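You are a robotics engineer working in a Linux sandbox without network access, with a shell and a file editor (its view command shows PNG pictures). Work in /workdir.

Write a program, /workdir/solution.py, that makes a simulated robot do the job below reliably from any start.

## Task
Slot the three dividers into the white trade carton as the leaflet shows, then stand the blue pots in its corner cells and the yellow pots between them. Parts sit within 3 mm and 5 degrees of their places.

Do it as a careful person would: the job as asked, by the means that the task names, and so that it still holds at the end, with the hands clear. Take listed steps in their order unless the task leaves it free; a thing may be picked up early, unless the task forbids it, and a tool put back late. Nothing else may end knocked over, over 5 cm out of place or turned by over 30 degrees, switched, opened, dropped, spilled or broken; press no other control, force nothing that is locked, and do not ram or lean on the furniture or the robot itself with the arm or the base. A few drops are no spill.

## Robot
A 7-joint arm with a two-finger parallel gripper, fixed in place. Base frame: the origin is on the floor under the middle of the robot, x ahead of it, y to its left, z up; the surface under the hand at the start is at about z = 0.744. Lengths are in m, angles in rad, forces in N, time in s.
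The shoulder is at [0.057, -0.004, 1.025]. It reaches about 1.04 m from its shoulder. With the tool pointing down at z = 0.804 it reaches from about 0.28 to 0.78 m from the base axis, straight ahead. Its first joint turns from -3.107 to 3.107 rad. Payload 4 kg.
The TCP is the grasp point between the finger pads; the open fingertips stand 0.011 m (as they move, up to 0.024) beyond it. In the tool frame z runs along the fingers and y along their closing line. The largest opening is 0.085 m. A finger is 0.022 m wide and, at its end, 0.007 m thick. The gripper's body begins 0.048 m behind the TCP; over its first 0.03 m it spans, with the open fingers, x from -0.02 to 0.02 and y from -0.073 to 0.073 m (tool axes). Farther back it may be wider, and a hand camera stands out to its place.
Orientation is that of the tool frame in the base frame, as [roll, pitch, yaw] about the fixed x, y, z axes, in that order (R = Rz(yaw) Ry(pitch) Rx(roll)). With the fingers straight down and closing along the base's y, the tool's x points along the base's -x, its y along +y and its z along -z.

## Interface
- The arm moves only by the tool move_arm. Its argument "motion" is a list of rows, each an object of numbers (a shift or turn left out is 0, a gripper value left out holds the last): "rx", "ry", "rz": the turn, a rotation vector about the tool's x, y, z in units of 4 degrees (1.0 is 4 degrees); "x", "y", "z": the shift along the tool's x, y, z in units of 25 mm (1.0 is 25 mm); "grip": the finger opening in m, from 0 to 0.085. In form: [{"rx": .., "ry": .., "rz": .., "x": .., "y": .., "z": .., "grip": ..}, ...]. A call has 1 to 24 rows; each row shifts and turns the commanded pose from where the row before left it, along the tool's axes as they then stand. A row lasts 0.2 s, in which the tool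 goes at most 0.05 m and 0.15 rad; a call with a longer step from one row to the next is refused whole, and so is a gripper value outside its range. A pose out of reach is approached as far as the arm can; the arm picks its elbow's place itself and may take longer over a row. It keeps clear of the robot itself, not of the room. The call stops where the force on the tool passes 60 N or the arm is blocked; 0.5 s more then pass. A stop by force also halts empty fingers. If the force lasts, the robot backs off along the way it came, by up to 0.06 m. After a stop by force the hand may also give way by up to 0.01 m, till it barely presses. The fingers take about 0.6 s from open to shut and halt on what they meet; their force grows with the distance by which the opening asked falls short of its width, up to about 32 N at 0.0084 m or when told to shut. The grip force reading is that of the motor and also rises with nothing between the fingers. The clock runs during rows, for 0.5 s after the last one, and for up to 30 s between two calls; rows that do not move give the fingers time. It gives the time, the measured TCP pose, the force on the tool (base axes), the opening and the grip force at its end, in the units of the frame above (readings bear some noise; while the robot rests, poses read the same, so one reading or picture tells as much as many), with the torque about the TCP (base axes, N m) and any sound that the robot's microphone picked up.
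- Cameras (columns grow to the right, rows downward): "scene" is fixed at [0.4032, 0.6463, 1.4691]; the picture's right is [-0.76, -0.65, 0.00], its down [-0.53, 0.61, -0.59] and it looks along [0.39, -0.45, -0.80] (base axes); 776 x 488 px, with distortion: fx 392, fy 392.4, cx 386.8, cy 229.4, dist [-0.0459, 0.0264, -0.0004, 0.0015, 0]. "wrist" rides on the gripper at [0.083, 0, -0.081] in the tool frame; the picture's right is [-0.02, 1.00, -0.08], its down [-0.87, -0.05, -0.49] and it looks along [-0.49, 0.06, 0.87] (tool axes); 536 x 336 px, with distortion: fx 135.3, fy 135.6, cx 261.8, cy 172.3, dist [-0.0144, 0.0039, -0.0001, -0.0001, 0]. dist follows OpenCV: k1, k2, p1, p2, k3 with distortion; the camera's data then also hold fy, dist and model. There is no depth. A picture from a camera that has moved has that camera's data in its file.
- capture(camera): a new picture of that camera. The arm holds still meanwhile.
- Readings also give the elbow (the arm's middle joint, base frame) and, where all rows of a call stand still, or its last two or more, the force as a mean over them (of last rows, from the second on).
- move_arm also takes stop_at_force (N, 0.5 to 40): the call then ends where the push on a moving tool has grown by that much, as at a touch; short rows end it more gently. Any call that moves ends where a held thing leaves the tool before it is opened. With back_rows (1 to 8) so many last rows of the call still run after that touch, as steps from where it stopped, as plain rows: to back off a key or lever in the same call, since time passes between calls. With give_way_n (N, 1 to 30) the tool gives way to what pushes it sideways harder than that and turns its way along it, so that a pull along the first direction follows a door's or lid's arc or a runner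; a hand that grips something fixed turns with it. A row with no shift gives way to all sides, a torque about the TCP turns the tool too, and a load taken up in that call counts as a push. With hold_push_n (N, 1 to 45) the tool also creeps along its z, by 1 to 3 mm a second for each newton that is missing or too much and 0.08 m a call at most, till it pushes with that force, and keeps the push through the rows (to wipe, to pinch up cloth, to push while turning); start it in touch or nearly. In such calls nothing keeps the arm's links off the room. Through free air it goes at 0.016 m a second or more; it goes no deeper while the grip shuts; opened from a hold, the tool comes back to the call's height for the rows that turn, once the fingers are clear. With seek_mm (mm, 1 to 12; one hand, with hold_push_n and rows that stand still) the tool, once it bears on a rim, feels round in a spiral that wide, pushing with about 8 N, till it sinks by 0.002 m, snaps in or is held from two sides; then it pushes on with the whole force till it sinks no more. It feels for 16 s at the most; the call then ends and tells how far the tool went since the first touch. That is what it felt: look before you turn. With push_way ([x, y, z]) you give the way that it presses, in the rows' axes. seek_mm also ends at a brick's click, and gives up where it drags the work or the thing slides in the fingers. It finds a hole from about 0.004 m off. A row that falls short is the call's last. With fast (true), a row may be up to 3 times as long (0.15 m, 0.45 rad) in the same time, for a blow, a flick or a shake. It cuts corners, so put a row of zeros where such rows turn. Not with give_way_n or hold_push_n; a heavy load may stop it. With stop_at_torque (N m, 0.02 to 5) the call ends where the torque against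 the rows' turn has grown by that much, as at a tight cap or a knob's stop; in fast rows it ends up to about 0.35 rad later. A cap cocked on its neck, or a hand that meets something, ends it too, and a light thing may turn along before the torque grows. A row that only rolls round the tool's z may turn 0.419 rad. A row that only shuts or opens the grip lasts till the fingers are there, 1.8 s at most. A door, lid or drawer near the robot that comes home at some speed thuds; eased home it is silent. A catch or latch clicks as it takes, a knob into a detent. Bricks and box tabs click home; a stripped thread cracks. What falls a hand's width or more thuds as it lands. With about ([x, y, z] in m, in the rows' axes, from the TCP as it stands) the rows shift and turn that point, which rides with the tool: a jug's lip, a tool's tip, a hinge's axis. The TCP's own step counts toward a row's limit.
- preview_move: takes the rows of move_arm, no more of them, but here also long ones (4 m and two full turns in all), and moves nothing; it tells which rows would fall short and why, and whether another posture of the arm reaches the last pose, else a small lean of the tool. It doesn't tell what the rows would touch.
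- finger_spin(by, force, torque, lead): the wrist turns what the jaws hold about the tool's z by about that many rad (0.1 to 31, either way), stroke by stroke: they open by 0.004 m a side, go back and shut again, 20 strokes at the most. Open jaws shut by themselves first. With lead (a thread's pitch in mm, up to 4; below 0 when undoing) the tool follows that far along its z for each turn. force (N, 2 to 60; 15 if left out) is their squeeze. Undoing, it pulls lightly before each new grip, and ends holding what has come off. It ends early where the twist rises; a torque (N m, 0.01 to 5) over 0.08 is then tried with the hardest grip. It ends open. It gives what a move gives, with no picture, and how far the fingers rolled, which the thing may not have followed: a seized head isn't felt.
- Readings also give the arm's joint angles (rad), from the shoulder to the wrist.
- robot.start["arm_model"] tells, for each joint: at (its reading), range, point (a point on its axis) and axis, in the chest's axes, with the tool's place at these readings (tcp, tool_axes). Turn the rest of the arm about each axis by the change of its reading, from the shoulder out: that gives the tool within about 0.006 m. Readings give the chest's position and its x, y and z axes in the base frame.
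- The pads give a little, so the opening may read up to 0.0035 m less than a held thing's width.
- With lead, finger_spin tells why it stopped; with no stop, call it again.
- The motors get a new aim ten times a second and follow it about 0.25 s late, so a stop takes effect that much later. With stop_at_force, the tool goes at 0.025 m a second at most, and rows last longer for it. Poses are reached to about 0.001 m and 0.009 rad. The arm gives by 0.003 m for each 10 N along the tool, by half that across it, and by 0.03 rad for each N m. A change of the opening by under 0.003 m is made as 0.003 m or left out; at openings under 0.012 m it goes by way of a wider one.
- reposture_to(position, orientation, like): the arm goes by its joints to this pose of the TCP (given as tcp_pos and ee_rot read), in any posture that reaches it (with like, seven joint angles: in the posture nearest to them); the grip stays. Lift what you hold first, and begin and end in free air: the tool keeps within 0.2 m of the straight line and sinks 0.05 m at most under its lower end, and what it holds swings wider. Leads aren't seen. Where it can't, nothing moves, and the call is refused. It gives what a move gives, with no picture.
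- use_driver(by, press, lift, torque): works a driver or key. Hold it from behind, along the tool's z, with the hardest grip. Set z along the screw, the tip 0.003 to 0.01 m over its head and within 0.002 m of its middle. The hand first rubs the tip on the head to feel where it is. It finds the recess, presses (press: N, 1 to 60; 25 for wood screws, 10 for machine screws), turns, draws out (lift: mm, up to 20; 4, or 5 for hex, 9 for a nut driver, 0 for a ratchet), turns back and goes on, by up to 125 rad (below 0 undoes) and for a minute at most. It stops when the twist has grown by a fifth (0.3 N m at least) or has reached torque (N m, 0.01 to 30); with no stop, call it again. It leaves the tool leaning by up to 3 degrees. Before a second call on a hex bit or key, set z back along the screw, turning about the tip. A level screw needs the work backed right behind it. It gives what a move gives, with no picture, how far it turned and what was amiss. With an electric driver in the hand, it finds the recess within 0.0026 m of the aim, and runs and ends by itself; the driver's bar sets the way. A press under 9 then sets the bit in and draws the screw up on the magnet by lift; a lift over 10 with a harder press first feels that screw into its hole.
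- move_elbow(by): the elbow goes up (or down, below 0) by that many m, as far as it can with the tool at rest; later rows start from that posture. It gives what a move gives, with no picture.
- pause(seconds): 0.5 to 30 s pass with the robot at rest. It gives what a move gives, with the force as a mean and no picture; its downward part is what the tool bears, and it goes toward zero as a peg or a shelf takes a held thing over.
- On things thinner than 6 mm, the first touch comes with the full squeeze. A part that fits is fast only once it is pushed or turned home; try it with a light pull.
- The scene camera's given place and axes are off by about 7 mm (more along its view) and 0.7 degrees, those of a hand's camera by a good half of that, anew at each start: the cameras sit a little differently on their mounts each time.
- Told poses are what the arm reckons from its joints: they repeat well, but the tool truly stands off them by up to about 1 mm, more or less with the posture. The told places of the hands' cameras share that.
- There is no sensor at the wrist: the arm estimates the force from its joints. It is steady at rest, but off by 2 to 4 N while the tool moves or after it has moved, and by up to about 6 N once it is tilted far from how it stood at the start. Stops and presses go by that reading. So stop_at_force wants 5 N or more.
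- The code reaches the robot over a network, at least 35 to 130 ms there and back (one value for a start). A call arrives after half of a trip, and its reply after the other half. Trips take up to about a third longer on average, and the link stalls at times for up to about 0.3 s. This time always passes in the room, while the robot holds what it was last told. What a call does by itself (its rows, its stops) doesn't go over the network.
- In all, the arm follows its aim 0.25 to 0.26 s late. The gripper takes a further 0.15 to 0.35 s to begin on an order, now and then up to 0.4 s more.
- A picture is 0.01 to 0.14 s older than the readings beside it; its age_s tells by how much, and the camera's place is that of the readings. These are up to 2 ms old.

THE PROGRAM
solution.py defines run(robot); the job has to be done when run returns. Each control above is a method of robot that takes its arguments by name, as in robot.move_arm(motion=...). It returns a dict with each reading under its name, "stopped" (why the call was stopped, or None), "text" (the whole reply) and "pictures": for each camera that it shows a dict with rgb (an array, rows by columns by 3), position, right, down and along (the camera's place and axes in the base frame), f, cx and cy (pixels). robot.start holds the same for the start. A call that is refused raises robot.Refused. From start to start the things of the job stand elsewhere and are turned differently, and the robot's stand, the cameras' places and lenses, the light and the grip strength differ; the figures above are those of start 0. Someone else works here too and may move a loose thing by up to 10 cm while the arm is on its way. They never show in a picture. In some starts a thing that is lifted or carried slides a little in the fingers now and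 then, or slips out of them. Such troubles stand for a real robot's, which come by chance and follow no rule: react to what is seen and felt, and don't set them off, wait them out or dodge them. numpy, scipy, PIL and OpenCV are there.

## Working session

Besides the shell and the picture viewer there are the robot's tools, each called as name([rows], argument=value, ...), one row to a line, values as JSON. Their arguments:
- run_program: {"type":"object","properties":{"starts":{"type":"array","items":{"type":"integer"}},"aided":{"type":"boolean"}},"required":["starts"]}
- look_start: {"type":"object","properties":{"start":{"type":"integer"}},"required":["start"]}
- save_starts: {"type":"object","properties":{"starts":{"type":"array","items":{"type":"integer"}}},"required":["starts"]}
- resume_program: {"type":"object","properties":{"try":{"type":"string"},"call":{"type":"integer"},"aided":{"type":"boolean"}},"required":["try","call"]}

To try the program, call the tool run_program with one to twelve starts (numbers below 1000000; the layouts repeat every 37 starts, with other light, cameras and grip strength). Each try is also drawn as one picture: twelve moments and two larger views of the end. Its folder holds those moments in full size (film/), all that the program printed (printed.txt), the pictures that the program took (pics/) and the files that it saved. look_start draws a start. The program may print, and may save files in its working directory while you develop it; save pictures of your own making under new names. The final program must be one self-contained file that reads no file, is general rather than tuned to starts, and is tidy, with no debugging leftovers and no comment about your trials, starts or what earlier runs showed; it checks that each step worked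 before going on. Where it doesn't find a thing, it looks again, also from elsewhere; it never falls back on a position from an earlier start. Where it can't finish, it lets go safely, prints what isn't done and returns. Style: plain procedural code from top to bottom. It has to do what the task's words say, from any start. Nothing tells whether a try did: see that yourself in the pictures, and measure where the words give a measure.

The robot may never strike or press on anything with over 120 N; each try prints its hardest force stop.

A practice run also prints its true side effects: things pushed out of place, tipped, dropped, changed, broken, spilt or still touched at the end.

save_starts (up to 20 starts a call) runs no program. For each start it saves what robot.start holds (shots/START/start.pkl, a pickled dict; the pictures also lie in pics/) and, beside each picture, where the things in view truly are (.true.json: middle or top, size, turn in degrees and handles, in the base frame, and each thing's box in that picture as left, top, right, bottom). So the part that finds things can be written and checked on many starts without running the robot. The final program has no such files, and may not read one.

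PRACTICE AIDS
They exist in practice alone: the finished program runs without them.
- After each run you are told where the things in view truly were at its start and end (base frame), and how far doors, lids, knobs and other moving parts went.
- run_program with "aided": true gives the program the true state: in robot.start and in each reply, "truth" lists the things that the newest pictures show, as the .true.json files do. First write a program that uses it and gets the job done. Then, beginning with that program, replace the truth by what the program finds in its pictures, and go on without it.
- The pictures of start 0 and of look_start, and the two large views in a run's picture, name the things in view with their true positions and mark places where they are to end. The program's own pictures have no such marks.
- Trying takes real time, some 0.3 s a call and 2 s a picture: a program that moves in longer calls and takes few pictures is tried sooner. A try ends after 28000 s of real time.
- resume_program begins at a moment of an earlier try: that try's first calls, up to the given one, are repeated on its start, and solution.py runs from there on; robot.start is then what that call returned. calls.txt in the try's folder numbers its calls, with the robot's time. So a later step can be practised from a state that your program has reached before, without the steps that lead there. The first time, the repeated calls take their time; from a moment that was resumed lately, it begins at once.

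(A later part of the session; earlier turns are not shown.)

```bash
cd /workdir; cat dev/p1_core.py dev/p2_find.py
```

```text
"""Packs the trade carton: three slotted dividers, then two yellow and four blue pots.

Everything is found by fitting edge models of the parts to the hand camera's pictures.
Poses are 4 x 4 matrices, lengths are in m, and sizes are those of a kit of scale 1.
"""
import functools
import itertools
from types import SimpleNamespace

import cv2
import numpy as np
from scipy.ndimage import gaussian_filter1d
from scipy.spatial.transform import Rotation

CARTON = np.array([0.156, 0.105, 0.056])
BLOCK = np.array([0.1733, 0.106, 0.0193])
CARD = 0.003
RIM = 0.0028
FLOOR = 0.004
DEPTH = CARTON[2] - FLOOR
CELL = 0.051
RIB = np.array([0.0055, 0.0053, 0.054])
RIB_GAP = 0.004
LENGTHS = (0.1483, 0.0972, 0.0972)
DIVIDER_HEIGHT = 0.05
SLOT_WIDTH = 0.0032
SLOT_MOUTH = 0.007
GROOVE_PITCH = 0.0385
GROOVE_WIDTH = 0.004
GROOVE_FLOOR = 0.0075
GROOVE_PLAY = [0.001, 0.0005, 0, 0.02, 0, 0.005]
SLOT_PLAY = [0.0005, 0.0005, 0.001, 0.01, 0.003, 0.05]
TUMBLE = [0.004, 0.004, 0.004, 0.15, 0.06, 0.06]
NUDGE = [0.003, 0.003, 0, 0, 0, 0.03]
TRAY_FLOOR = 0.004
POT_RADIUS = 0.0212
POT_HEIGHT = 0.075
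LABEL_FOOT = 0.038
POT_COLOURS = {(u, v): "blue" if u else "yellow" for u in (0, -1, 1) for v in (-0.5, 0.5)}
WIDE_OPEN = 0.085
UP = np.array([0.0, 0.0, 1.0])
SHOULDER = np.array([0.06, 0.0, 1.025])
HAND_LENGTH = 0.3095
ARM_REACH = 0.729
CAMERA_AND_WRIST = np.array([[(0.02, -0.035, -0.13), (0.11, 0.035, -0.06)], [(-0.048, -0.048, -0.36), (0.048, 0.048, -0.08)]])
NOMINAL_TABLE = 0.744
TRAVEL_HEIGHT = 0.19
PINCH = 0.013
PINCH_DEPTHS = (0.017, 0.012, 0.012)
GRIP_PLACES = np.array([0, -0.25, 0.25, -0.45, 0.45, -0.485, 0.485])
HOME = [0.52, 0.12, 1.05]
ARM_JITTER = np.array([0.0004, 0.0004, 0.0004, 0.001, 0.001, 0.001])
MAP_STEP = 0.002
MAP_BORDER = 56
TRUST = 3.0
MIX = np.array([[0.58, 0.58, 0.58], [1.4, 0, -1.4], [0.8, -1.6, 0.8]])


# ---------------------------------------------------------------- geometry

def frame(shift=(0, 0, 0), turn=(0, 0, 0)):
    pose = np.eye(4)
    pose[:3, :3] = cv2.Rodrigues(np.array(turn, float))[0]
    pose[:3, 3] = shift
    return pose


def standing(x, y, z, yaw=0.0):
    return frame((x, y, z), (0, 0, yaw))


def raised(pose, height):
    return frame(UP * height) @ pose


def backed(tool, distance):
    return tool @ frame(-UP * distance)


def leaned(pose, angle, height=0.0):
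    """Turns a part about a line along its x axis, at a height over its origin."""
    return pose @ frame(UP * height, (angle, 0, 0)) @ frame(-UP * height)


def heading(direction):
    return np.arctan2(direction[1], direction[0])


def apply(pose, points):
    return np.asarray(points) @ pose[:3, :3].T + pose[:3, 3]


def scaled(pose, scale):
    return pose @ np.diag([scale, scale, scale, 1.0])


def angle_of(pose):
    return Rotation.from_matrix(pose[:3, :3]).magnitude()


def wrap(angle, lowest=-np.pi, period=2 * np.pi):
    return (angle - lowest) % period + lowest


def fingertip(opening):
    """How far the fingertips stand beyond the TCP."""
    return float(np.interp(opening, [0, 0.025, 0.045, 0.065, 0.085], [0.0243, 0.0237, 0.0215, 0.0175, 0.011]))


# ---------------------------------------------------------------- shapes
# A shape holds solid boxes, which hide what is behind them, and sample points on its edges.
# An edge row is: point, tangent, the normals of its two faces, the widths of those faces, and its polarity:
# 1 where what lies beyond the edge is less blue than the part, -1 where it is bluer, 0 where that is not known.

def box_edges(low, high, step=0.003):
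    low, high, axes, rows = np.array(low), np.array(high), np.eye(3), []
    size = high - low
    for along, a, b in ((0, 2, 1), (1, 2, 0), (2, 0, 1)):
        count = max(1, int(round(size[along] / step)) - 1)
        for side_a, side_b, k in itertools.product((-1, 1), (-1, 1), range(count)):
            point = (low + high + axes[a] * size * side_a + axes[b] * size * side_b) / 2
            point[along] = low[along] + size[along] * (k + 1) / (count + 1)
            rows.append([*point, *axes[along], *axes[a] * side_a, *axes[b] * side_b, size[b], size[a], 0])
    return np.array(rows)


def carton_shape():
    x, y, z = CARTON * [0.5, 0.5, 1]
    outer = box_edges((-x, -y, 0), (x, y, z))
    outer[outer[:, 8] > 0, 12] = CARD
    inner = box_edges((RIM - x, RIM - y, FLOOR), (x - RIM, y - RIM, z))
    inner = inner[inner[:, 8] > 0]
    inner[:, 9:12] *= -1
    inner[:, 12] = CARD
    outer[:, 14] = inner[:, 14] = 1
    boxes, edges = [[(-x, -y, 0), (x, y, FLOOR)]], [outer, inner]
    for end in (-1, 1):
        boxes.append(np.sort([(end * x, -y, 0), (end * (x - CARD), y, z)], axis=0))
        boxes.append(np.sort([(-x, end * y, 0), (x, end * (y - CARD), z)], axis=0))
        for side in (-1, 1):
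            rib = np.sort([(end * (x - CARD), side * RIB_GAP / 2, FLOOR),
                           (end * (x - CARD - RIB[0]), side * (RIB_GAP / 2 + RIB[1]), RIB[2])], axis=0)
            boxes.append(rib)
            top, upright = box_edges(*rib, step=0.001), box_edges(*rib)
            edges += [top[top[:, 8] > 0], upright[upright[:, 5] > 0]]
    return {"boxes": np.array(boxes), "edges": np.vstack(edges)}


def block_shape():
    box = [BLOCK * [-0.5, -0.5, 0], BLOCK * [0.5, 0.5, 1]]
    edges = [box_edges(*box)]
    for index, length in enumerate(LENGTHS):
        middle = GROOVE_PITCH * (1 - index)
        groove = box_edges((-length / 2, middle - GROOVE_WIDTH / 2, GROOVE_FLOOR), (length / 2, middle + GROOVE_WIDTH / 2, BLOCK[2]))
        groove = groove[(groove[:, 8] > 0) & (groove[:, 3] > 0)]
        groove[:, 9:12] *= -1
        groove[:, 14] = 1
        edges.append(groove)
    return {"boxes": np.array([box]), "edges": np.vstack(edges)}


def divider_shape(index):
    """The origin is the middle of the lower edge. The long divider is slotted from above, a short one from below."""
    half = LENGTHS[index] / 2
    box = [(-half, -CARD / 2, 0), (half, CARD / 2, DIVIDER_HEIGHT)]
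    edges = box_edges(*box)
    for middle, way in ((-CELL / 2, 1), (CELL / 2, 1)) if index == 0 else ((0.0, -1),):
        slot = box_edges(*np.sort([(middle - SLOT_WIDTH / 2, -CARD / 2, DIVIDER_HEIGHT / 2),
                                   (middle + SLOT_WIDTH / 2, CARD / 2, DIVIDER_HEIGHT * (0.5 + 0.45 * way))], axis=0), step=0.002)
        mouth = (edges[:, 8] == way) & (abs(edges[:, 0] - middle) < SLOT_MOUTH * 0.7)
        slot[:, 6:9] *= -1
        edges = np.vstack([edges[~mouth], slot[slot[:, 5] > 0]])
    return {"boxes": np.array([box]), "edges": edges}


def pot_shape(eye, whole=False):
    """The outline of a pot's lid, or of the whole pot, depends on the eye's place, given in the pot's frame."""
    rows = []
    for angle in np.linspace(0, 2 * np.pi, 48, endpoint=False):
        out, along = np.array([np.cos(angle), np.sin(angle), 0]), (-np.sin(angle), np.cos(angle), 0)
        for height, face in ((POT_HEIGHT, UP), (LABEL_FOOT, out), (0, -UP))[:3 if whole else 1]:
            rows.append([*(out * POT_RADIUS + UP * height), *along, *face, *out, 2 * POT_RADIUS, 0.02, 0])
    graze = np.arccos(min(1.0, POT_RADIUS / max(np.hypot(eye[0], eye[1]), 1e-6)))
    for side, drop in itertools.product((-1, 1) if graze > 0.5 else (), np.arange(0.002, 0.072 if whole else 0.018, 0.003)):
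        angle = np.arctan2(eye[1], eye[0]) + side * graze
        out, near, far = (np.array([np.cos(angle + side * d), np.sin(angle + side * d), 0]) for d in (0, -0.78, 0.78))
        rows.append([*(out * POT_RADIUS + UP * (POT_HEIGHT - drop)), *UP, *near, *far, POT_RADIUS, POT_RADIUS, 0])
    corners = [POT_RADIUS * np.array([np.cos(a), np.sin(a), 0]) for a in np.radians([15, 35, 55, 75])]
    return {"boxes": np.array([[-c * 0.99, c * 0.99 + UP * POT_HEIGHT] for c in corners]), "edges": np.array(rows)}


@functools.lru_cache
def gripper_shape(opening):
    """The boxes cover the linkage generously; the edges are those of the two pads."""
    tip, inner = fingertip(opening), opening / 2 - 0.0005
    finger = [[(-0.013, inner, tip - 0.04), (0.013, inner + 0.0095, tip + 0.002)],
              [(-0.016, inner + 0.004, tip - 0.055), (0.016, inner + 0.018, tip - 0.014)],
              [(-0.022, min(inner, 0.006), -0.09), (0.022, inner + 0.018, tip - 0.038)],
              [(-0.017, inner, -0.09), (0.017, inner + 0.036, tip - 0.036)],
              [(-0.017, inner, -0.09), (0.017, 0.075, tip - 0.055)]]
    boxes = [np.sort(np.array(box) * [1, side, 1], axis=0) for box in finger for side in (-1, 1)]
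    edges = []
    for side in (-1, 1):
        pad = box_edges(*np.sort([(-0.011, side * opening / 2, tip - 0.03), (0.011, side * (opening / 2 + 0.0063), tip)], axis=0), step=0.0015)
        ahead, outer, at_tip = pad[:, 0] > 0, abs(pad[:, 1]) > opening / 2 + 0.006, pad[:, 8] > 0
        edges.append(pad[at_tip | (pad[:, 5] > 0) & np.where(ahead, outer & (pad[:, 2] > tip - 0.007), ~outer)])
    return {"boxes": np.array(boxes), "edges": np.vstack(edges)}


SHAPES = {"carton": carton_shape(), "block": block_shape(), 0: divider_shape(0), 1: divider_shape(1), 2: divider_shape(2)}


def shape_of(name, eye=UP):
    return SHAPES[name] if name in SHAPES else pot_shape(eye, whole=name == "fallen pot")


def gap(boxes, points):
    """The least distance of the points from the boxes; below 0 where one lies inside."""
    return np.maximum(boxes[:, 0] - points[:, None], points[:, None] - boxes[:, 1]).max(2).min()


def hidden(boxes, eye, points):
    """Tells for each point whether a box lies between it and the eye."""
    low, high, covered = boxes[:, 0] + 0.00002 - eye, boxes[:, 1] - 0.00002 - eye, []
    for ray in np.array_split(points - eye, 1 + len(points) // 5000):
        ray = np.where(abs(ray) < 1e-9, 1e-9, ray)[:, None, :]
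        first, second = low / ray, high / ray
        enter, leave = np.minimum(first, second).max(2), np.maximum(first, second).min(2)
        covered.append(((enter < leave) & (enter < 0.998) & (leave > 0)).any(1))
    return np.concatenate(covered)


# ---------------------------------------------------------------- pictures

def make_view(picture, opening):
    axes = Rotation.from_matrix(np.array([picture["right"], picture["down"], picture["along"]]).T)
    return {"image": np.asarray(picture["rgb"], np.float32),
            "camera": frame(picture["position"], axes.as_rotvec()),
            "focal": np.array([picture["f"], picture.get("fy", picture["f"])]),
            "centre": np.array([picture["cx"], picture["cy"]]),
            "dist": np.array(picture.get("dist", np.zeros(5)), float),
            "opening": opening}


def project(view, points):
    """Pixels of points given in the camera's frame; what lies far outside its cone goes off the picture."""
    depth = np.maximum(points[..., 2], 1e-6)
    x, y = points[..., 0] / depth, points[..., 1] / depth
    r2 = x * x + y * y
    outside = r2 > 1.5 * np.sum((view["centre"] / view["focal"]) ** 2)
    r2 = np.where(outside, 0, r2)
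    k1, k2, p1, p2, k3 = view["dist"]
    gain = 1 + r2 * (k1 + r2 * (k2 + r2 * k3))
    bent = np.stack([x * gain + 2 * p1 * x * y + p2 * (r2 + 2 * x * x),
                     y * gain + 2 * p2 * x * y + p1 * (r2 + 2 * y * y)], -1)
    return np.where(outside[..., None], -1000.0, bent * view["focal"] + view["centre"])


def within(view, pixels, margin):
    rows, columns = view["image"].shape[:2]
    return ((pixels >= margin) & (pixels <= np.array([columns, rows]) - 1 - margin)).all(-1)


def colours(view, pixels):
    return cv2.remap(view["image"], pixels.astype(np.float32), None, cv2.INTER_CUBIC, borderMode=cv2.BORDER_REPLICATE)


def visible_edges(view, parts, name):
    """Points, tangents and outward image normals of the edges of one part that the view shows clearly.

    parts maps the name of everything in the view to its pose in the camera's frame.
    """
    backs = {other: np.linalg.inv(pose) for other, pose in parts.items()}
    shapes = {other: gripper_shape(view["opening"]) if other == "gripper" else shape_of(other, backs[other][:3, 3]) for other in parts}
    edges, pose = shapes[name]["edges"], parts[name]
    sight = backs[name][:3, 3] - edges[:, :3]
    facing = np.stack([np.sum(sight * edges[:, 6:9], 1) > 0, np.sum(sight * edges[:, 9:12], 1) > 0], 1)
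    edges, facing = edges[facing.any(1)], facing[facing.any(1)]
    points = apply(pose, edges[:, :3])
    pixels = project(view, points)
    tangent = project(view, apply(pose, edges[:, :3] + 0.001 * edges[:, 3:6])) - pixels
    density = np.linalg.norm(tangent, axis=1)
    normal = tangent[:, ::-1] * [-1, 1] / (density[:, None] + 1e-9)
    widths = np.stack([np.sum((project(view, apply(pose, edges[:, :3] - edges[:, n:n + 3] * edges[:, w, None])) - pixels) * normal, 1)
                       for n, w in ((9, 12), (6, 13))], 1)
    normal *= -np.sign(np.where(facing[:, 0], widths[:, 0], widths[:, 1]))[:, None]
    crease = facing.all(1)
    keep = within(view, pixels, 4) & (density > 0.15) & (~crease | (abs(widths).min(1) > 2.5))
    for other in parts if name != "gripper" else ():
        keep &= ~hidden(shapes[other]["boxes"], backs[other][:3, 3], apply(backs[other], points))
        for side in (-3, 3) if other != name else ():
            beside = points + np.c_[normal * side / view["focal"] * points[:, 2:], np.zeros(len(points))]
            keep &= ~hidden(shapes[other]["boxes"], backs[other][:3, 3], apply(backs[other], beside * 0.95))
    polarity = np.where(crease, 0, -1) if name in range(3) and "block" not in parts else edges[:, 14]
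    return {"points": edges[keep, :3], "pixels": pixels[keep], "normal": normal[keep], "crease": crease[keep],
            "weight": np.minimum(density[keep], 1.0), "polarity": polarity[keep]}


def match_edges(view, model, reach):
    """Looks along each normal for the picture's edge; gives its offset in pixels, its strength and its rise in brightness."""
    offsets = np.arange(-reach - 2, reach + 2.01, 0.5)
    line = model["pixels"][:, None] + offsets[:, None] * model["normal"][:, None]
    tangent = (model["normal"][:, ::-1] * [-1, 1])[:, None]
    profile = sum(colours(view, line + side * tangent) for side in (-1, 0, 1)) / 3
    change = gaussian_filter1d(profile @ MIX.T, 1.2, axis=1, order=1, mode="nearest") * 2
    slope = np.linalg.norm(change, axis=2)
    before, middle, after = slope[:, 3:-5], slope[:, 4:-4], slope[:, 5:-3]
    peaks = np.where((middle >= before) & (middle > after), middle, 0)
    wrong_way = model["polarity"][:, None] * (profile[:, 6:-2, 2] - profile[:, 2:-6, 2]) > 0
    best = np.argmax(peaks * np.where(wrong_way, 0.1, 1) * np.exp(-(offsets[4:-4] / reach) ** 2), axis=1)
    before, middle, after, strength, rise = (a[np.arange(len(best)), best] for a in (before, middle, after, peaks, change[:, 4:-4, 0]))
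    fraction = np.clip(0.5 * (after - before) / np.maximum(2 * middle - before - after, 1e-6), -0.5, 0.5)
    return offsets[4:-4][best] + 0.5 * fraction, strength, np.tanh(rise / 40)


def fit(views, unknowns, layout, names, reaches=(5, 3, 2, 2)):
    """Adjusts unknowns (name: first guess and its spread) until the named parts' edges lie on the pictures' edges.
< truncated lines 318-336 >
... * m["rise"] for k, name, m in matches])

    x = np.zeros(len(guess))
    for reach in reaches:
        matches = []
        for k, view in enumerate(views):
            parts = layout(unpack(x), k)
            for name in (name for name in names if name in parts):
                model = visible_edges(view, parts, name)
                if len(model["points"]):
                    offset, model["strength"], model["rise"] = match_edges(view, model, reach)
                    model["found"] = model["pixels"] + offset[:, None] * model["normal"]
                    matches.append((k, name, model))
        if not matches:
            return unpack(x), {name: 0.0 for name in names}
        trust = TRUST * np.concatenate([m["weight"] * np.where(m["crease"], 0.4, 1) * np.clip(m["strength"] / 15, 0, 1) ** 2
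                                for _, _, m in matches])
        error = misfit(x, matches)
        slopes = np.stack([(misfit(x + 0.01 * axis, matches) - error) / 0.01 for axis in np.eye(len(x))], 1)
        step = np.zeros(len(x))
        for width in (1.0, 0.6, 0.4, 0.25, 0.25):
            weight = trust / (1 + ((error + slopes @ step) / (width * reach)) ** 2) ** 1.5
            normal = slopes.T @ (slopes * weight[:, None]) + np.eye(len(x))
            step = np.linalg.solve(normal, -slopes.T @ (weight * error) - x)
        x += step
    tally = {name: [(0.0, 0.0)] for name in names}
    for match in matches:
        _, name, model = match
        model["error"] = misfit(x, [match])
        tally[name].append((model["weight"] @ ((abs(model["error"]) < 0.8) & (model["strength"] > 5)), model["weight"].sum()))
    fit.last = matches; fit.sd = dict(zip(keys, np.split(np.sqrt(np.diag(np.linalg.inv(normal))) * spread, cuts))); fit.tally = tally  # DEV
    shares = {}
    for name in names:
        found, total = np.array(tally[name]).T
        shares[name] = min(found.sum() / (total.sum() + 5), np.min((found + 3) / (total + 3)) + 0.2)
    return unpack(x), shares


# ---------------------------------------------------------------- finding things

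def refine(job, views, poses, spreads, reaches=(6, 4, 3, 2, 2)):
    """Fits the parts named in spreads, which tells how far each may shift and turn in its own axes.

    What is held has its pose in the tool's frame, all else in the base frame.
    Until the job is gauged, the camera's mount and the kit's scale are fitted too.
    """
    def state(values):
        gauge = values.get("gauge", np.zeros(7))
        moved = {name: pose @ frame(values[name][:3], values[name][3:]) if name in spreads else pose for name, pose in poses.items()}
        return SimpleNamespace(poses=moved, mount=frame(gauge[:3]) @ job.mount @ frame(turn=gauge[3:6]), scale=job.scale + gauge[6])

    def layout(values, k):
        now, jitter = state(values), values["view", k]
        from_tool = np.linalg.inv(now.mount)
        from_base = from_tool @ np.linalg.inv(views[k]["tool"] @ frame(jitter[:3], jitter[3:]))
        parts = {name: (from_tool if name == job.held else from_base) @ scaled(pose, now.scale) for name, pose in now.poses.items()}
        return {"gripper": from_tool, **parts}

    unknowns = {name: (np.zeros(6), np.array(spread)) for name, spread in spreads.items()}
    unknowns.update({("view", k): (np.zeros(6), ARM_JITTER) for k in range(len(views))})
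    names = list(spreads)
    if not job.gauged:
        unknowns["gauge"] = (np.zeros(7), np.array([0.004, 0.004, 0.004, 0.007, 0.007, 0.007, 0.03]))
        names.append("gripper")
    values, shares = fit(views, unknowns, layout, names, reaches)
    return SimpleNamespace(shares=shares, **vars(state(values)))


def settle(job, views, poses, spreads):
    """The best of three fits, which look for the edges near by, farther off and far off."""
    results = [refine(job, views, poses, spreads, reaches) for reaches in ((2, 2, 2), (6, 4, 3, 2), (14, 10, 6, 3, 2))]
    return max(results, key=lambda result: sum(result.shares.values()))


def sample(job, view, points):
    """Colours at a grid of points in the base frame, and whether the view shows them past the gripper."""
    camera = view["tool"] @ job.mount
    pixels = project(view, apply(np.linalg.inv(camera), points))
    covered = hidden(gripper_shape(view["opening"])["boxes"], job.mount[:3, 3], apply(np.linalg.inv(view["tool"]), points.reshape(-1, 3)))
    return colours(view, pixels), within(view, pixels, 3) & ~covered.reshape(points.shape[:2])


def edge_maps(job, views, grid):
    """For each of 18 directions, how clearly (0 to 100) the views show an edge across it near each point of the grid."""
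    total, count = np.zeros((18, *grid.shape[:2]), np.float32), np.zeros(grid.shape[:2], np.float32)
    for view in views:
        image, shown = sample(job, view, grid)
        image = cv2.GaussianBlur((image @ MIX.T).astype(np.float32), (0, 0), 0.8)
        first, second = np.gradient(image, axis=(0, 1))
        plus, cross = np.sum(first ** 2 - second ** 2, 2), np.sum(2 * first * second, 2)
        power = np.sum(first ** 2 + second ** 2, 2) + 1e-3
        for k in range(18):
            agreement = np.maximum((plus * np.cos(k * np.pi / 9) + cross * np.sin(k * np.pi / 9)) / power, 0) ** 4
            total[k] += cv2.dilate((agreement * power / (power + 40)).astype(np.float32), np.ones((3, 3))) * shown
        count += shown
    total *= 100 / np.maximum(count, 1)
    return total.astype(np.int8)


def scan(job, views, around, radius, earlier=()):
    """Edge maps of the square round a place, made on demand for each height; edges that earlier views show are left out."""
    ticks = np.arange(-int(radius / MAP_STEP) - MAP_BORDER, int(radius / MAP_STEP) + MAP_BORDER + 1) * MAP_STEP
    x, y = np.meshgrid(around[0] + ticks, around[1] + ticks, indexing="ij")

    @functools.cache
    def layer(height):
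        grid = np.dstack([x, y, np.full_like(x, job.table + height)])
        return np.maximum(edge_maps(job, views, grid) - edge_maps(job, earlier, grid) // 3 * 2, 0)

    inner = np.s_[MAP_BORDER:-MAP_BORDER, MAP_BORDER:-MAP_BORDER]
    return SimpleNamespace(x=x[inner], y=y[inner], layer=layer)


def search(job, maps, edges, stances, count, layer_step=0.0005):
    """Scores and poses of the best matches of a part's edges with the maps; a stance is a pose over a point of the table."""
    size = len(maps.x)
    best, chosen = np.zeros((size, size), np.float32), np.zeros((size, size), int)
    for number, stance in enumerate(stances):
        points, tangents = apply(scaled(stance, job.scale), edges[:, :3]), edges[:, 3:6] @ stance[:3, :3].T
        cells = np.rint(points / [MAP_STEP, MAP_STEP, layer_step]).astype(int) + [MAP_BORDER, MAP_BORDER, 0]
        directions = np.rint(np.arctan2(tangents[:, 0], -tangents[:, 1]) * 18 / np.pi).astype(int) % 18
        score = np.zeros_like(best)
        for (i, j, k), direction in zip(cells, directions):
            score += maps.layer(k * layer_step)[direction, i:i + size, j:j + size]
        chosen[score > best] = number
        best = np.maximum(best, score)
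    found = []
    for _ in range(count):
        i, j = np.unravel_index(best.argmax(), best.shape)
        found.append((best[i, j] / len(edges), standing(maps.x[i, j], maps.y[i, j], job.table) @ stances[chosen[i, j]]))
        cv2.circle(best, (int(j), int(i)), 15, 0, -1)
    return found


def turns(degrees, stance=np.eye(4)):
    return [standing(0, 0, 0, yaw) @ stance for yaw in np.radians(np.arange(0, degrees, 4))]


def top_edges(shape, every):
    return shape["edges"][shape["edges"][:, 8] > 0][::every]


def tint(job, views, pose, points):
    """The median colour at points of a part, scaled to a mean of 1."""
    samples = [sample(job, view, apply(scaled(pose, job.scale), points)[None]) for view in views]
    seen = np.vstack([colour[shown] for colour, shown in samples])
    return np.median(seen / np.maximum(seen.mean(1, keepdims=True), 1), 0) if len(seen) else np.ones(3)


def find_carton(job, views, around, radius):
    """The carton's pose, or None."""
    rim = box_edges(CARTON * [-0.49, -0.49, 0], CARTON * [0.49, 0.49, 1], step=0.008)
    best, best_share = None, 0.55
    for _, pose in search(job, scan(job, views, around, radius), rim[rim[:, 8] > 0], turns(180), 5):
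        if job.carton is not None and pose[:3, 0] @ job.carton[:3, 0] < 0:
            pose = pose @ standing(0, 0, 0, np.pi)
        result = refine(job, views, packed(job, pose), {"carton": [0.005, 0.005, 0.0005 if job.gauged else 0.01, 0, 0, 0.05]})
        print("  carton?", np.round(pose[:2, 3], 3), result.shares, result.scale)  # DEV
        if result.shares["carton"] > best_share and abs(result.scale - 1) < 0.12:
            best, best_share = result.poses["carton"], result.shares["carton"]
    return best


def find_block(job, views, around, radius):
    """The pose of the wooden block that holds the dividers, or None."""
    tops = [top_edges(SHAPES[1], 6) + np.r_[0, GROOVE_PITCH * k, GROOVE_FLOOR, np.zeros(12)] for k in (-1, 0, 1)]
    face = top_edges(SHAPES["block"], 3)
    outline = np.vstack([face[face[:, 14] == 0], face[face[:, 14] > 0][::2]] + ([] if job.inside else tops))
    best, best_share = None, 0.66
    for _, pose in search(job, scan(job, views, around, radius), outline, turns(180), 8):
        red, _, blue = tint(job, views, pose, outline[:, :3] * [0.7, 0.7, 1])
        if red - blue > 0.12:
            result = refine(job, views, stocked(job, views, pose), {"block": [0.005, 0.005, 0.0005, 0, 0, 0.05]}, (4, 3, 2, 2))
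            print("  block?", np.round(pose[:2, 3], 3), round(red - blue, 2), round(result.shares["block"], 2))  # DEV
            if result.shares["block"] > best_share:
                best, best_share = result.poses["block"], result.shares["block"]
    return best


def stocked(job, views, block):
    """The poses of the block and of the dividers that belong in its grooves. The long groove is told by its ends."""
    def roughness(pose):
        x, y = np.meshgrid(np.r_[-73:-62:2, 63:74:2] * 0.001, GROOVE_PITCH + np.arange(-6, 7) * 0.001)
        points = apply(scaled(pose, job.scale), np.dstack([x, y, np.full_like(x, BLOCK[2])]))
        patches = [sample(job, view, points) for view in views]
        return np.mean(np.concatenate([[0]] + [abs(np.diff(colour.mean(2), axis=0))[shown[1:] & shown[:-1]] for colour, shown in patches]))

    block = max(block, block @ standing(0, 0, 0, np.pi), key=roughness)
    return {"block": block, **{index: block @ frame(np.array([0, GROOVE_PITCH * (1 - index), GROOVE_FLOOR]) * job.scale)
                               for index in range(3) if index not in job.inside}}


def find_stray(job, views, index):
    """The pose of a divider that has left the fingers: where it last stood, or where the views show new edges of its shape."""
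    outline = SHAPES[index]["edges"]
    outline = outline[(outline[:, 1] > 0) & (outline[:, 4] == 0)][::2]
    maps, guesses = scan(job, views, job.astray[index], 0.15, job.stock_views), []
    for lean, floor in itertools.product(np.radians(range(0, 121, 15)), (0, BLOCK[2], CARTON[2])):
        stances = [leaned(frame(turn=(0, pitch, 0)), lean) @ frame(-UP * DIVIDER_HEIGHT / 2) for pitch in (0, -0.12, 0.12)]
        lift = floor + CARD / 2 + DIVIDER_HEIGHT / 2 * abs(np.cos(lean))
        guesses += search(job, maps, outline, sum((turns(360, raised(stance, lift)) for stance in stances), []), 2, 0.004)
    results = []
    for _, guess in [(0, job.stock[index])] + sorted(guesses, key=lambda guess: -guess[0])[:16]:
        result = refine(job, views, {**scenery(job), index: guess}, {index: TUMBLE}, (4, 3, 3, 2, 2))
        earlier = refine(job, job.stock_views, result.poses, {index: [0] * 6}, (2,)).shares[index] if results else 0.3
        results.append((result.shares[index] - earlier / 2, result.poses[index]))
        print("  stray?", round(_, 2), np.round(apply(np.linalg.inv(job.stock["block"]) @ result.poses[index], UP * 0.025) * 1000), round(np.degrees(np.arccos(result.poses[index][2, 2]))), round(result.shares[index], 2), round(earlier, 2))  # DEV
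    return max(results, key=lambda result: result[0])[1]


def overhang(job, view):
    """How much farther than expected the held divider's end stands out, by where its brown gives way to white."""
    shifts = np.arange(-0.016, 0.016, 0.00025)
    corners = [[(-LENGTHS[job.held] / 2 - shift, 0, height) for shift in shifts] for height in (0, DIVIDER_HEIGHT)]
    colour, _ = sample(job, view, apply(view["tool"] @ scaled(job.in_hand, job.scale), corners))
    brown = np.min((colour[..., 0] - colour[..., 2]) / np.maximum(colour.mean(2), 1), axis=0)
    print("NOTE overhang", shifts[np.argmin(gaussian_filter1d(brown, 4, order=1, mode="nearest"))])  # DEV
    return shifts[np.argmin(gaussian_filter1d(brown, 4, order=1, mode="nearest"))]


def pot_colour(job, views, pose):
    lid = [(0.011 * np.cos(a), 0.011 * np.sin(a), POT_HEIGHT) for a in np.arange(8) * np.pi / 4]
    red, green, blue = tint(job, views, pose, lid)
    pot_colour.last = np.round([red, green, blue], 2)  # DEV
    return "blue" if blue - red > 0.25 else "yellow" if min(red, green) - blue > 0.2 else None


def find_pots(job, views, around, radius):
    """Colour and pose of each pot that stands outside the carton."""
    pots = []
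    for _, pose in search(job, scan(job, views, around, radius), pot_shape(UP)["edges"][::2], [frame(UP * TRAY_FLOOR)], 16):
        colour = pot_colour(job, views, pose)
        if colour and not over_carton(job, pose):
            result = refine(job, views, {"pot": pose}, {"pot": [0.004, 0.004, 0.001, 0, 0, 0]}, (4, 3, 2))
            print("  pot?", colour, pot_colour.last, np.round(result.poses["pot"][:3, 3] - UP * job.table, 4), round(result.shares["pot"], 2))  # DEV
            if result.shares["pot"] > 0.6 and abs(result.poses["pot"][2, 3] - pose[2, 3]) < 0.008:
                pots.append((colour, result.poses["pot"]))
    return pots


def over_carton(job, pose):
    return (abs(apply(np.linalg.inv(job.carton), pose[:3, 3])[:2]) < CARTON[:2] * job.scale / 2).all()


def packed(job, carton):
    """The poses of the carton, of what is in it and of what the hand holds."""
    poses = {"carton": carton, **{name: carton @ pose for name, pose in job.inside.items()}}
    return poses if job.held is None else {**poses, job.held: job.in_hand}


def scenery(job, without=None):
    """The poses of the block, the carton and their contents."""
    return {name: pose for name, pose in {**job.stock, **packed(job, job.carton)}.items() if name != without}


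def seat(job, name):
    """Where a divider (named by its number) or a pot (named by its cell) belongs, in the carton's frame."""
    if name in range(3):
        u, v, yaw = (0, 0, 0) if name == 0 else (name - 1.5, 0, np.pi / 2)
    else:
        u, v, yaw = *name, 0
    return standing(*np.array([u * CELL, v * CELL, FLOOR]) * job.scale, yaw)
```

```bash
cd /workdir; cat dev/p3_move.py; sed -n 312,340p dev/p1_core.py
```

```text
# ---------------------------------------------------------------- moving

class Setback(Exception):
    """A step did not work out; it may be tried again."""


def hand(yaw, pitch=0.0, roll=0.0):
    """Fingers down; at yaw 0 the camera is on the side of -x."""
    return standing(0, 0, 0, yaw) @ np.diag([-1.0, 1, -1, 1]) @ frame(turn=(roll, pitch, 0))


def tool_pose(reading):
    return frame(reading["tcp_pos"], Rotation.from_euler("xyz", reading["ee_rot"]).as_rotvec())


def bearing(point):
    return heading(point[:2] - SHOULDER[:2])


def lean_and_yaw(pose):
    """Splits a tool's turn into a lean and a yaw; the yaw is counted the way round that the last joint can go."""
    axis = np.cross(-UP, pose[:3, 2])
    lean = axis / np.sinc(np.arctan2(np.linalg.norm(axis), -pose[2, 2]) / np.pi)
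    upright, ahead = frame(turn=-lean) @ pose, bearing(pose[:3, 3])
    return lean, ahead + wrap(np.arctan2(-upright[1, 0], -upright[0, 0]) - ahead, np.radians(-345))


def wrist_distance(pose):
    return np.linalg.norm(apply(pose, (0, 0, -HAND_LENGTH)) - SHOULDER)


def strain(pose):
    """0 for a pose that is within reach and clear of the last joint's stop; about 1 more for each mm or degree beyond."""
    twist = np.degrees(lean_and_yaw(pose)[1] - bearing(pose[:3, 3]))
    return 1000 * max(0.0, wrist_distance(pose) - ARM_REACH) + max(0.0, twist + 15, -315 - twist)


def clearance(job, tool, opening, poses):
    """How far the hand, with the space between its fingers, stays from the table and from the parts."""
    between = [(-0.011, -opening / 2, -0.05), (0.011, opening / 2, fingertip(opening))]
    boxes = np.vstack([gripper_shape(opening)["boxes"], CAMERA_AND_WRIST, [between]])
    corners = apply(tool, [corner for box in boxes for corner in itertools.product(*box.T)])
    gaps = [corners[:, 2].min() - job.table]
    for name, pose in poses.items():
        shape, pose = shape_of(name), scaled(pose, job.scale)
        gaps += [gap(boxes, apply(np.linalg.inv(tool) @ pose, shape["edges"][:, :3])), gap(shape["boxes"], apply(np.linalg.inv(pose), corners))]
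    return min(gaps)


def hardship(job, tool, opening, poses):
    """0 for a pose of the hand that is within reach and well clear of everything; over 10 where it won't do."""
    return 10 * strain(raised(tool, 0.02)) + 2000 * max(0.0, 0.004 - clearance(job, tool, opening, poses))


def reachable(pose):
    """Leans the tool outward about its TCP as far as is needed to reach the pose."""
    ahead = bearing(pose[:3, 3])
    lean = frame(pose[:3, 3], 0.01 * np.array([np.sin(ahead), -np.cos(ahead), 0])) @ frame(-pose[:3, 3])
    for _ in range(70):
        if wrist_distance(raised(pose, 0.01)) > ARM_REACH:
            pose = lean @ pose
    return pose


def follow(job, path, grip=None, **options):
    """Takes the tool through the poses; tells whether it got to the end."""
    rows = []
    for before, after in zip([tool_pose(job.reading)] + path, path):
        step = np.linalg.inv(before) @ after
        numbers = np.r_[step[:3, 3] / 0.025, Rotation.from_matrix(step[:3, :3]).as_rotvec(degrees=True) / 4]
        rows.append(dict(zip(("x", "y", "z", "rx", "ry", "rz"), numbers.tolist())))
    if grip is not None:
        rows[0]["grip"] = float(grip)
    for first in range(0, len(rows), 24):
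        job.reading = job.robot.move_arm(motion=rows[first:first + 24], **options)
        check_hold(job)
        if job.reading["stopped"] or "out of reach" in job.reading["text"]:
            return False
    return True


def move(job, goal, step=0.04, **options):
    """Goes straight to a pose, in rows no longer than step; tells whether it got there."""
    start = tool_pose(job.reading)
    (lean, yaw), (last_lean, last_yaw) = lean_and_yaw(start), lean_and_yaw(goal)
    shift = goal[:3, 3] - start[:3, 3]
    count = 1 + int(max(np.linalg.norm(shift) / step, (abs(last_yaw - yaw) + np.linalg.norm(last_lean - lean)) / 0.14))
    path = [frame(start[:3, 3] + f * shift, lean + f * (last_lean - lean)) @ hand(yaw + f * (last_yaw - yaw))
            for f in np.arange(1, count + 1) / count]
    return follow(job, path, **options)


def move_freely(job, goal, **options):
    """A move through free air, which has to arrive."""
    for _ in range(3):
        move(job, goal, **options)
        miss = np.linalg.inv(goal) @ tool_pose(job.reading)
        if np.linalg.norm(miss[:3, 3]) < 0.006 and angle_of(miss) < 0.05:
            return
        if job.reading["stopped"] and "left the tool" not in job.reading["stopped"]:
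            break
    raise Setback("the arm does not get to its place")


def rise(job):
    here = tool_pose(job.reading)
    if here[2, 3] < job.table + TRAVEL_HEIGHT - 0.01:
        move_freely(job, reachable(raised(here, job.table + TRAVEL_HEIGHT - here[2, 3])), step=0.02)


def travel(job, goal, grip=None):
    """Goes to a pose; unless it lies right above or below, by way of a height that clears everything on the bench."""
    here = tool_pose(job.reading)
    if np.linalg.norm((goal - here)[:2, 3]) > 0.015 or angle_of(np.linalg.inv(here) @ goal) > 0.3:
        rise(job)
        if goal[2, 3] < job.table + TRAVEL_HEIGHT - 0.01:
            move_freely(job, reachable(raised(goal, job.table + TRAVEL_HEIGHT - goal[2, 3])), grip=grip)
    move_freely(job, reachable(goal), grip=grip)


def take_posture(job):
    """Goes high over the bench and takes a posture in which the last joint has most of a full turn to one side."""
    here = tool_pose(job.reading)
    move(job, reachable(raised(here, max(0.0, job.table + TRAVEL_HEIGHT - here[2, 3]))), step=0.02)
    move(job, frame(HOME) @ hand(lean_and_yaw(here)[1]))
    job.reading = job.robot.reposture_to(position=HOME, orientation=[np.pi, 0, np.pi], like=[-0.25, 0.55, -0.9, 1.35, 0.4, 1.4, 2.5])
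    check_hold(job)


def set_grip(job, opening):
    job.reading = job.robot.move_arm(motion=[{"grip": float(opening)}])


def check_hold(job):
    if job.held is not None and not job.span[0] < job.reading["grip_width"] < job.span[1]:
        job.astray[job.held] = (job.taken_from[:3, 3] + job.reading["tcp_pos"]) / 2
        job.held = None
        set_grip(job, min(job.reading["grip_width"] + 0.014, WIDE_OPEN))
        raise Setback("the part is not in the fingers")


# ---------------------------------------------------------------- looking

def look(job):
    view = make_view(job.robot.capture(camera="wrist")["pictures"]["wrist"], job.reading["grip_width"])
    view["tool"] = view["camera"] @ np.linalg.inv(job.told_mount)
    return view


def look_at(job, place, twist, distance, pitch=0.0, roll=0.0):
    """A view of a place at the height of the carton's rim; twist is the hand's yaw from the arm's bearing, in degrees."""
    target = frame((place[0], place[1], job.table + CARTON[2])) @ hand(bearing(place) + np.radians(twist), pitch, roll)
    goal = reachable(target @ frame(-job.mount[:3, 3] - distance * np.array([-0.2, 0, 0.98])))
    move_freely(job, goal, grip=WIDE_OPEN if job.held is None else None)
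    return look(job)


def look_across(job, place, across):
    """Two low views of a place from opposite sides, along the heading across."""
    views, ahead = [], bearing(place)
    for twist in wrap(across - ahead, np.radians(-195), np.pi) + np.array([0, np.pi]):
        twist = np.clip(wrap(twist, np.radians(-345)), *np.radians([-315, -15]))
        move_freely(job, reachable(frame((*place[:2], job.table + 0.14)) @ hand(ahead + twist)))
        views.append(look(job))
    return views


def survey(job, sweep):
    """Views of the whole bench from high up; each sweep looks from other places."""
    views = []
    here = tool_pose(job.reading)
    move_freely(job, reachable(raised(here, job.table + 0.3 - here[2, 3])))
    for ahead in np.radians([-5, 15, 35]) + (0, 0.15, -0.15)[sweep % 3]:
        spot = SHOULDER[:2] + (0.52, 0.46, 0.56)[sweep % 3] * np.array([np.cos(ahead), np.sin(ahead)])
        move_freely(job, frame((*spot, job.table + 0.3)) @ hand(ahead - 0.3, -0.25), grip=WIDE_OPEN if job.held is None else None)
        views.append(look(job))
    return views


def seek(job, what, find, place):
    """Finds something from two close views of its last known place, or else by a survey of the bench.

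    find(views, around, radius) gives its pose, or None.
    """
    rise(job)
    for sweep in range(4):
        if place is not None:
            job.close_views = [look_at(job, place, -30 - 20 * sweep, 0.24, roll=0.15), look_at(job, place, -120 - 20 * sweep, 0.22)]
            pose = find(job.close_views, place, 0.16)
            if pose is not None and np.linalg.norm(pose[:2, 3] - place[:2]) < 0.06:
                return pose
        if place is None or pose is None:
            pose = find(survey(job, sweep), (0.55, 0.15), 0.55)
        place = None if pose is None else pose[:3, 3]
    raise Setback(f"{what} is not to be seen")


def gauge(job):
    """Finds the carton and looks at it from all round, for the table's height, the kit's scale and the camera's mount."""
    carton = seek(job, "the carton", functools.partial(find_carton, job), None)
    views = [look_at(job, carton[:3, 3], *stance) for stance in
             ((-190, 0.18), (-145, 0.2, 0.3), (-100, 0.16), (-40, 0.2, 0, -0.35), (-30, 0.2, 0, 0.35), (-20, 0.26))]
    result = refine(job, views, {"carton": carton}, {"carton": [0.01, 0.01, 0.01, 0, 0, 0.1]}, (10, 7, 4, 3, 2, 2))
    print("gauge", result.shares, result.scale, result.poses["carton"][:3, 3])  # DEV
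    if result.shares["carton"] < 0.65:
        raise Setback("the views of the carton do not agree")
    job.carton, job.mount, job.scale, job.gauged = result.poses["carton"], result.mount, result.scale, True
    job.table = job.carton[2, 3]


def track_carton(job, view, spreads):
    """Notes where the carton, and what else is named in spreads, is now; gives the shares of their edges that were found."""
    result = settle(job, [view], packed(job, job.carton), {"carton": NUDGE})
    if result.shares["carton"] < 0.6:
        job.carton = seek(job, "the carton", functools.partial(find_carton, job), job.carton[:3, 3])
        raise Setback("the carton does not stay in place")
    if spreads:
        result = settle(job, [view], packed(job, result.poses["carton"]), {"carton": [0.001, 0.001, 0, 0, 0, 0.01], **spreads})
    print("track", {k: round(float(v), 2) for k, v in result.shares.items()}, np.round((result.poses["carton"] - job.carton)[:2, 3] * 1000, 2))  # DEV
    job.carton = result.poses["carton"]
    for name in spreads:
        if name == job.held:
            print("in hand", np.round(job.in_hand[:3, 3] * 1000, 2), np.round(result.poses[job.held][:3, 3] * 1000, 2))  # DEV
            job.in_hand = result.poses[name]
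        else:
            job.inside[name] = np.linalg.inv(job.carton) @ result.poses[name]
    return result.shares
    fraction = np.clip(0.5 * (after - before) / np.maximum(2 * middle - before - after, 1e-6), -0.5, 0.5)
    return offsets[4:-4][best] + 0.5 * fraction, strength, np.tanh(rise / 40)


def fit(views, unknowns, layout, names, reaches=(5, 3, 2, 2)):
    """Adjusts unknowns (name: first guess and its spread) until the named parts' edges lie on the pictures' edges.

    layout(values, k) gives the poses of all parts in the frame of view k's camera.
    "glare" is how many pixels a bright face spills over its edge.
    Returns the values and, for each named part, the share of its edges that were found.
    """
    unknowns = {"glare": (0.0, 0.1), **unknowns}
    keys = list(unknowns)
    guess = np.concatenate([np.atleast_1d(unknowns[key][0]) for key in keys]).astype(float)
    spread = np.concatenate([np.ones(np.size(unknowns[key][0])) * unknowns[key][1] for key in keys])
    cuts = np.cumsum([np.size(unknowns[key][0]) for key in keys])[:-1]

    def unpack(x):
        return dict(zip(keys, np.split(guess + x * spread, cuts)))

    def misfit(x, matches):
        values = unpack(x)
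        parts = [layout(values, k) for k in range(len(views))]
        return np.concatenate([np.sum((project(views[k], apply(parts[k][name], m["points"])) - m["found"]) * m["normal"], 1)
                               - values["glare"] * m["rise"] for k, name, m in matches])

    x = np.zeros(len(guess))
    for reach in reaches:
        matches = []
```

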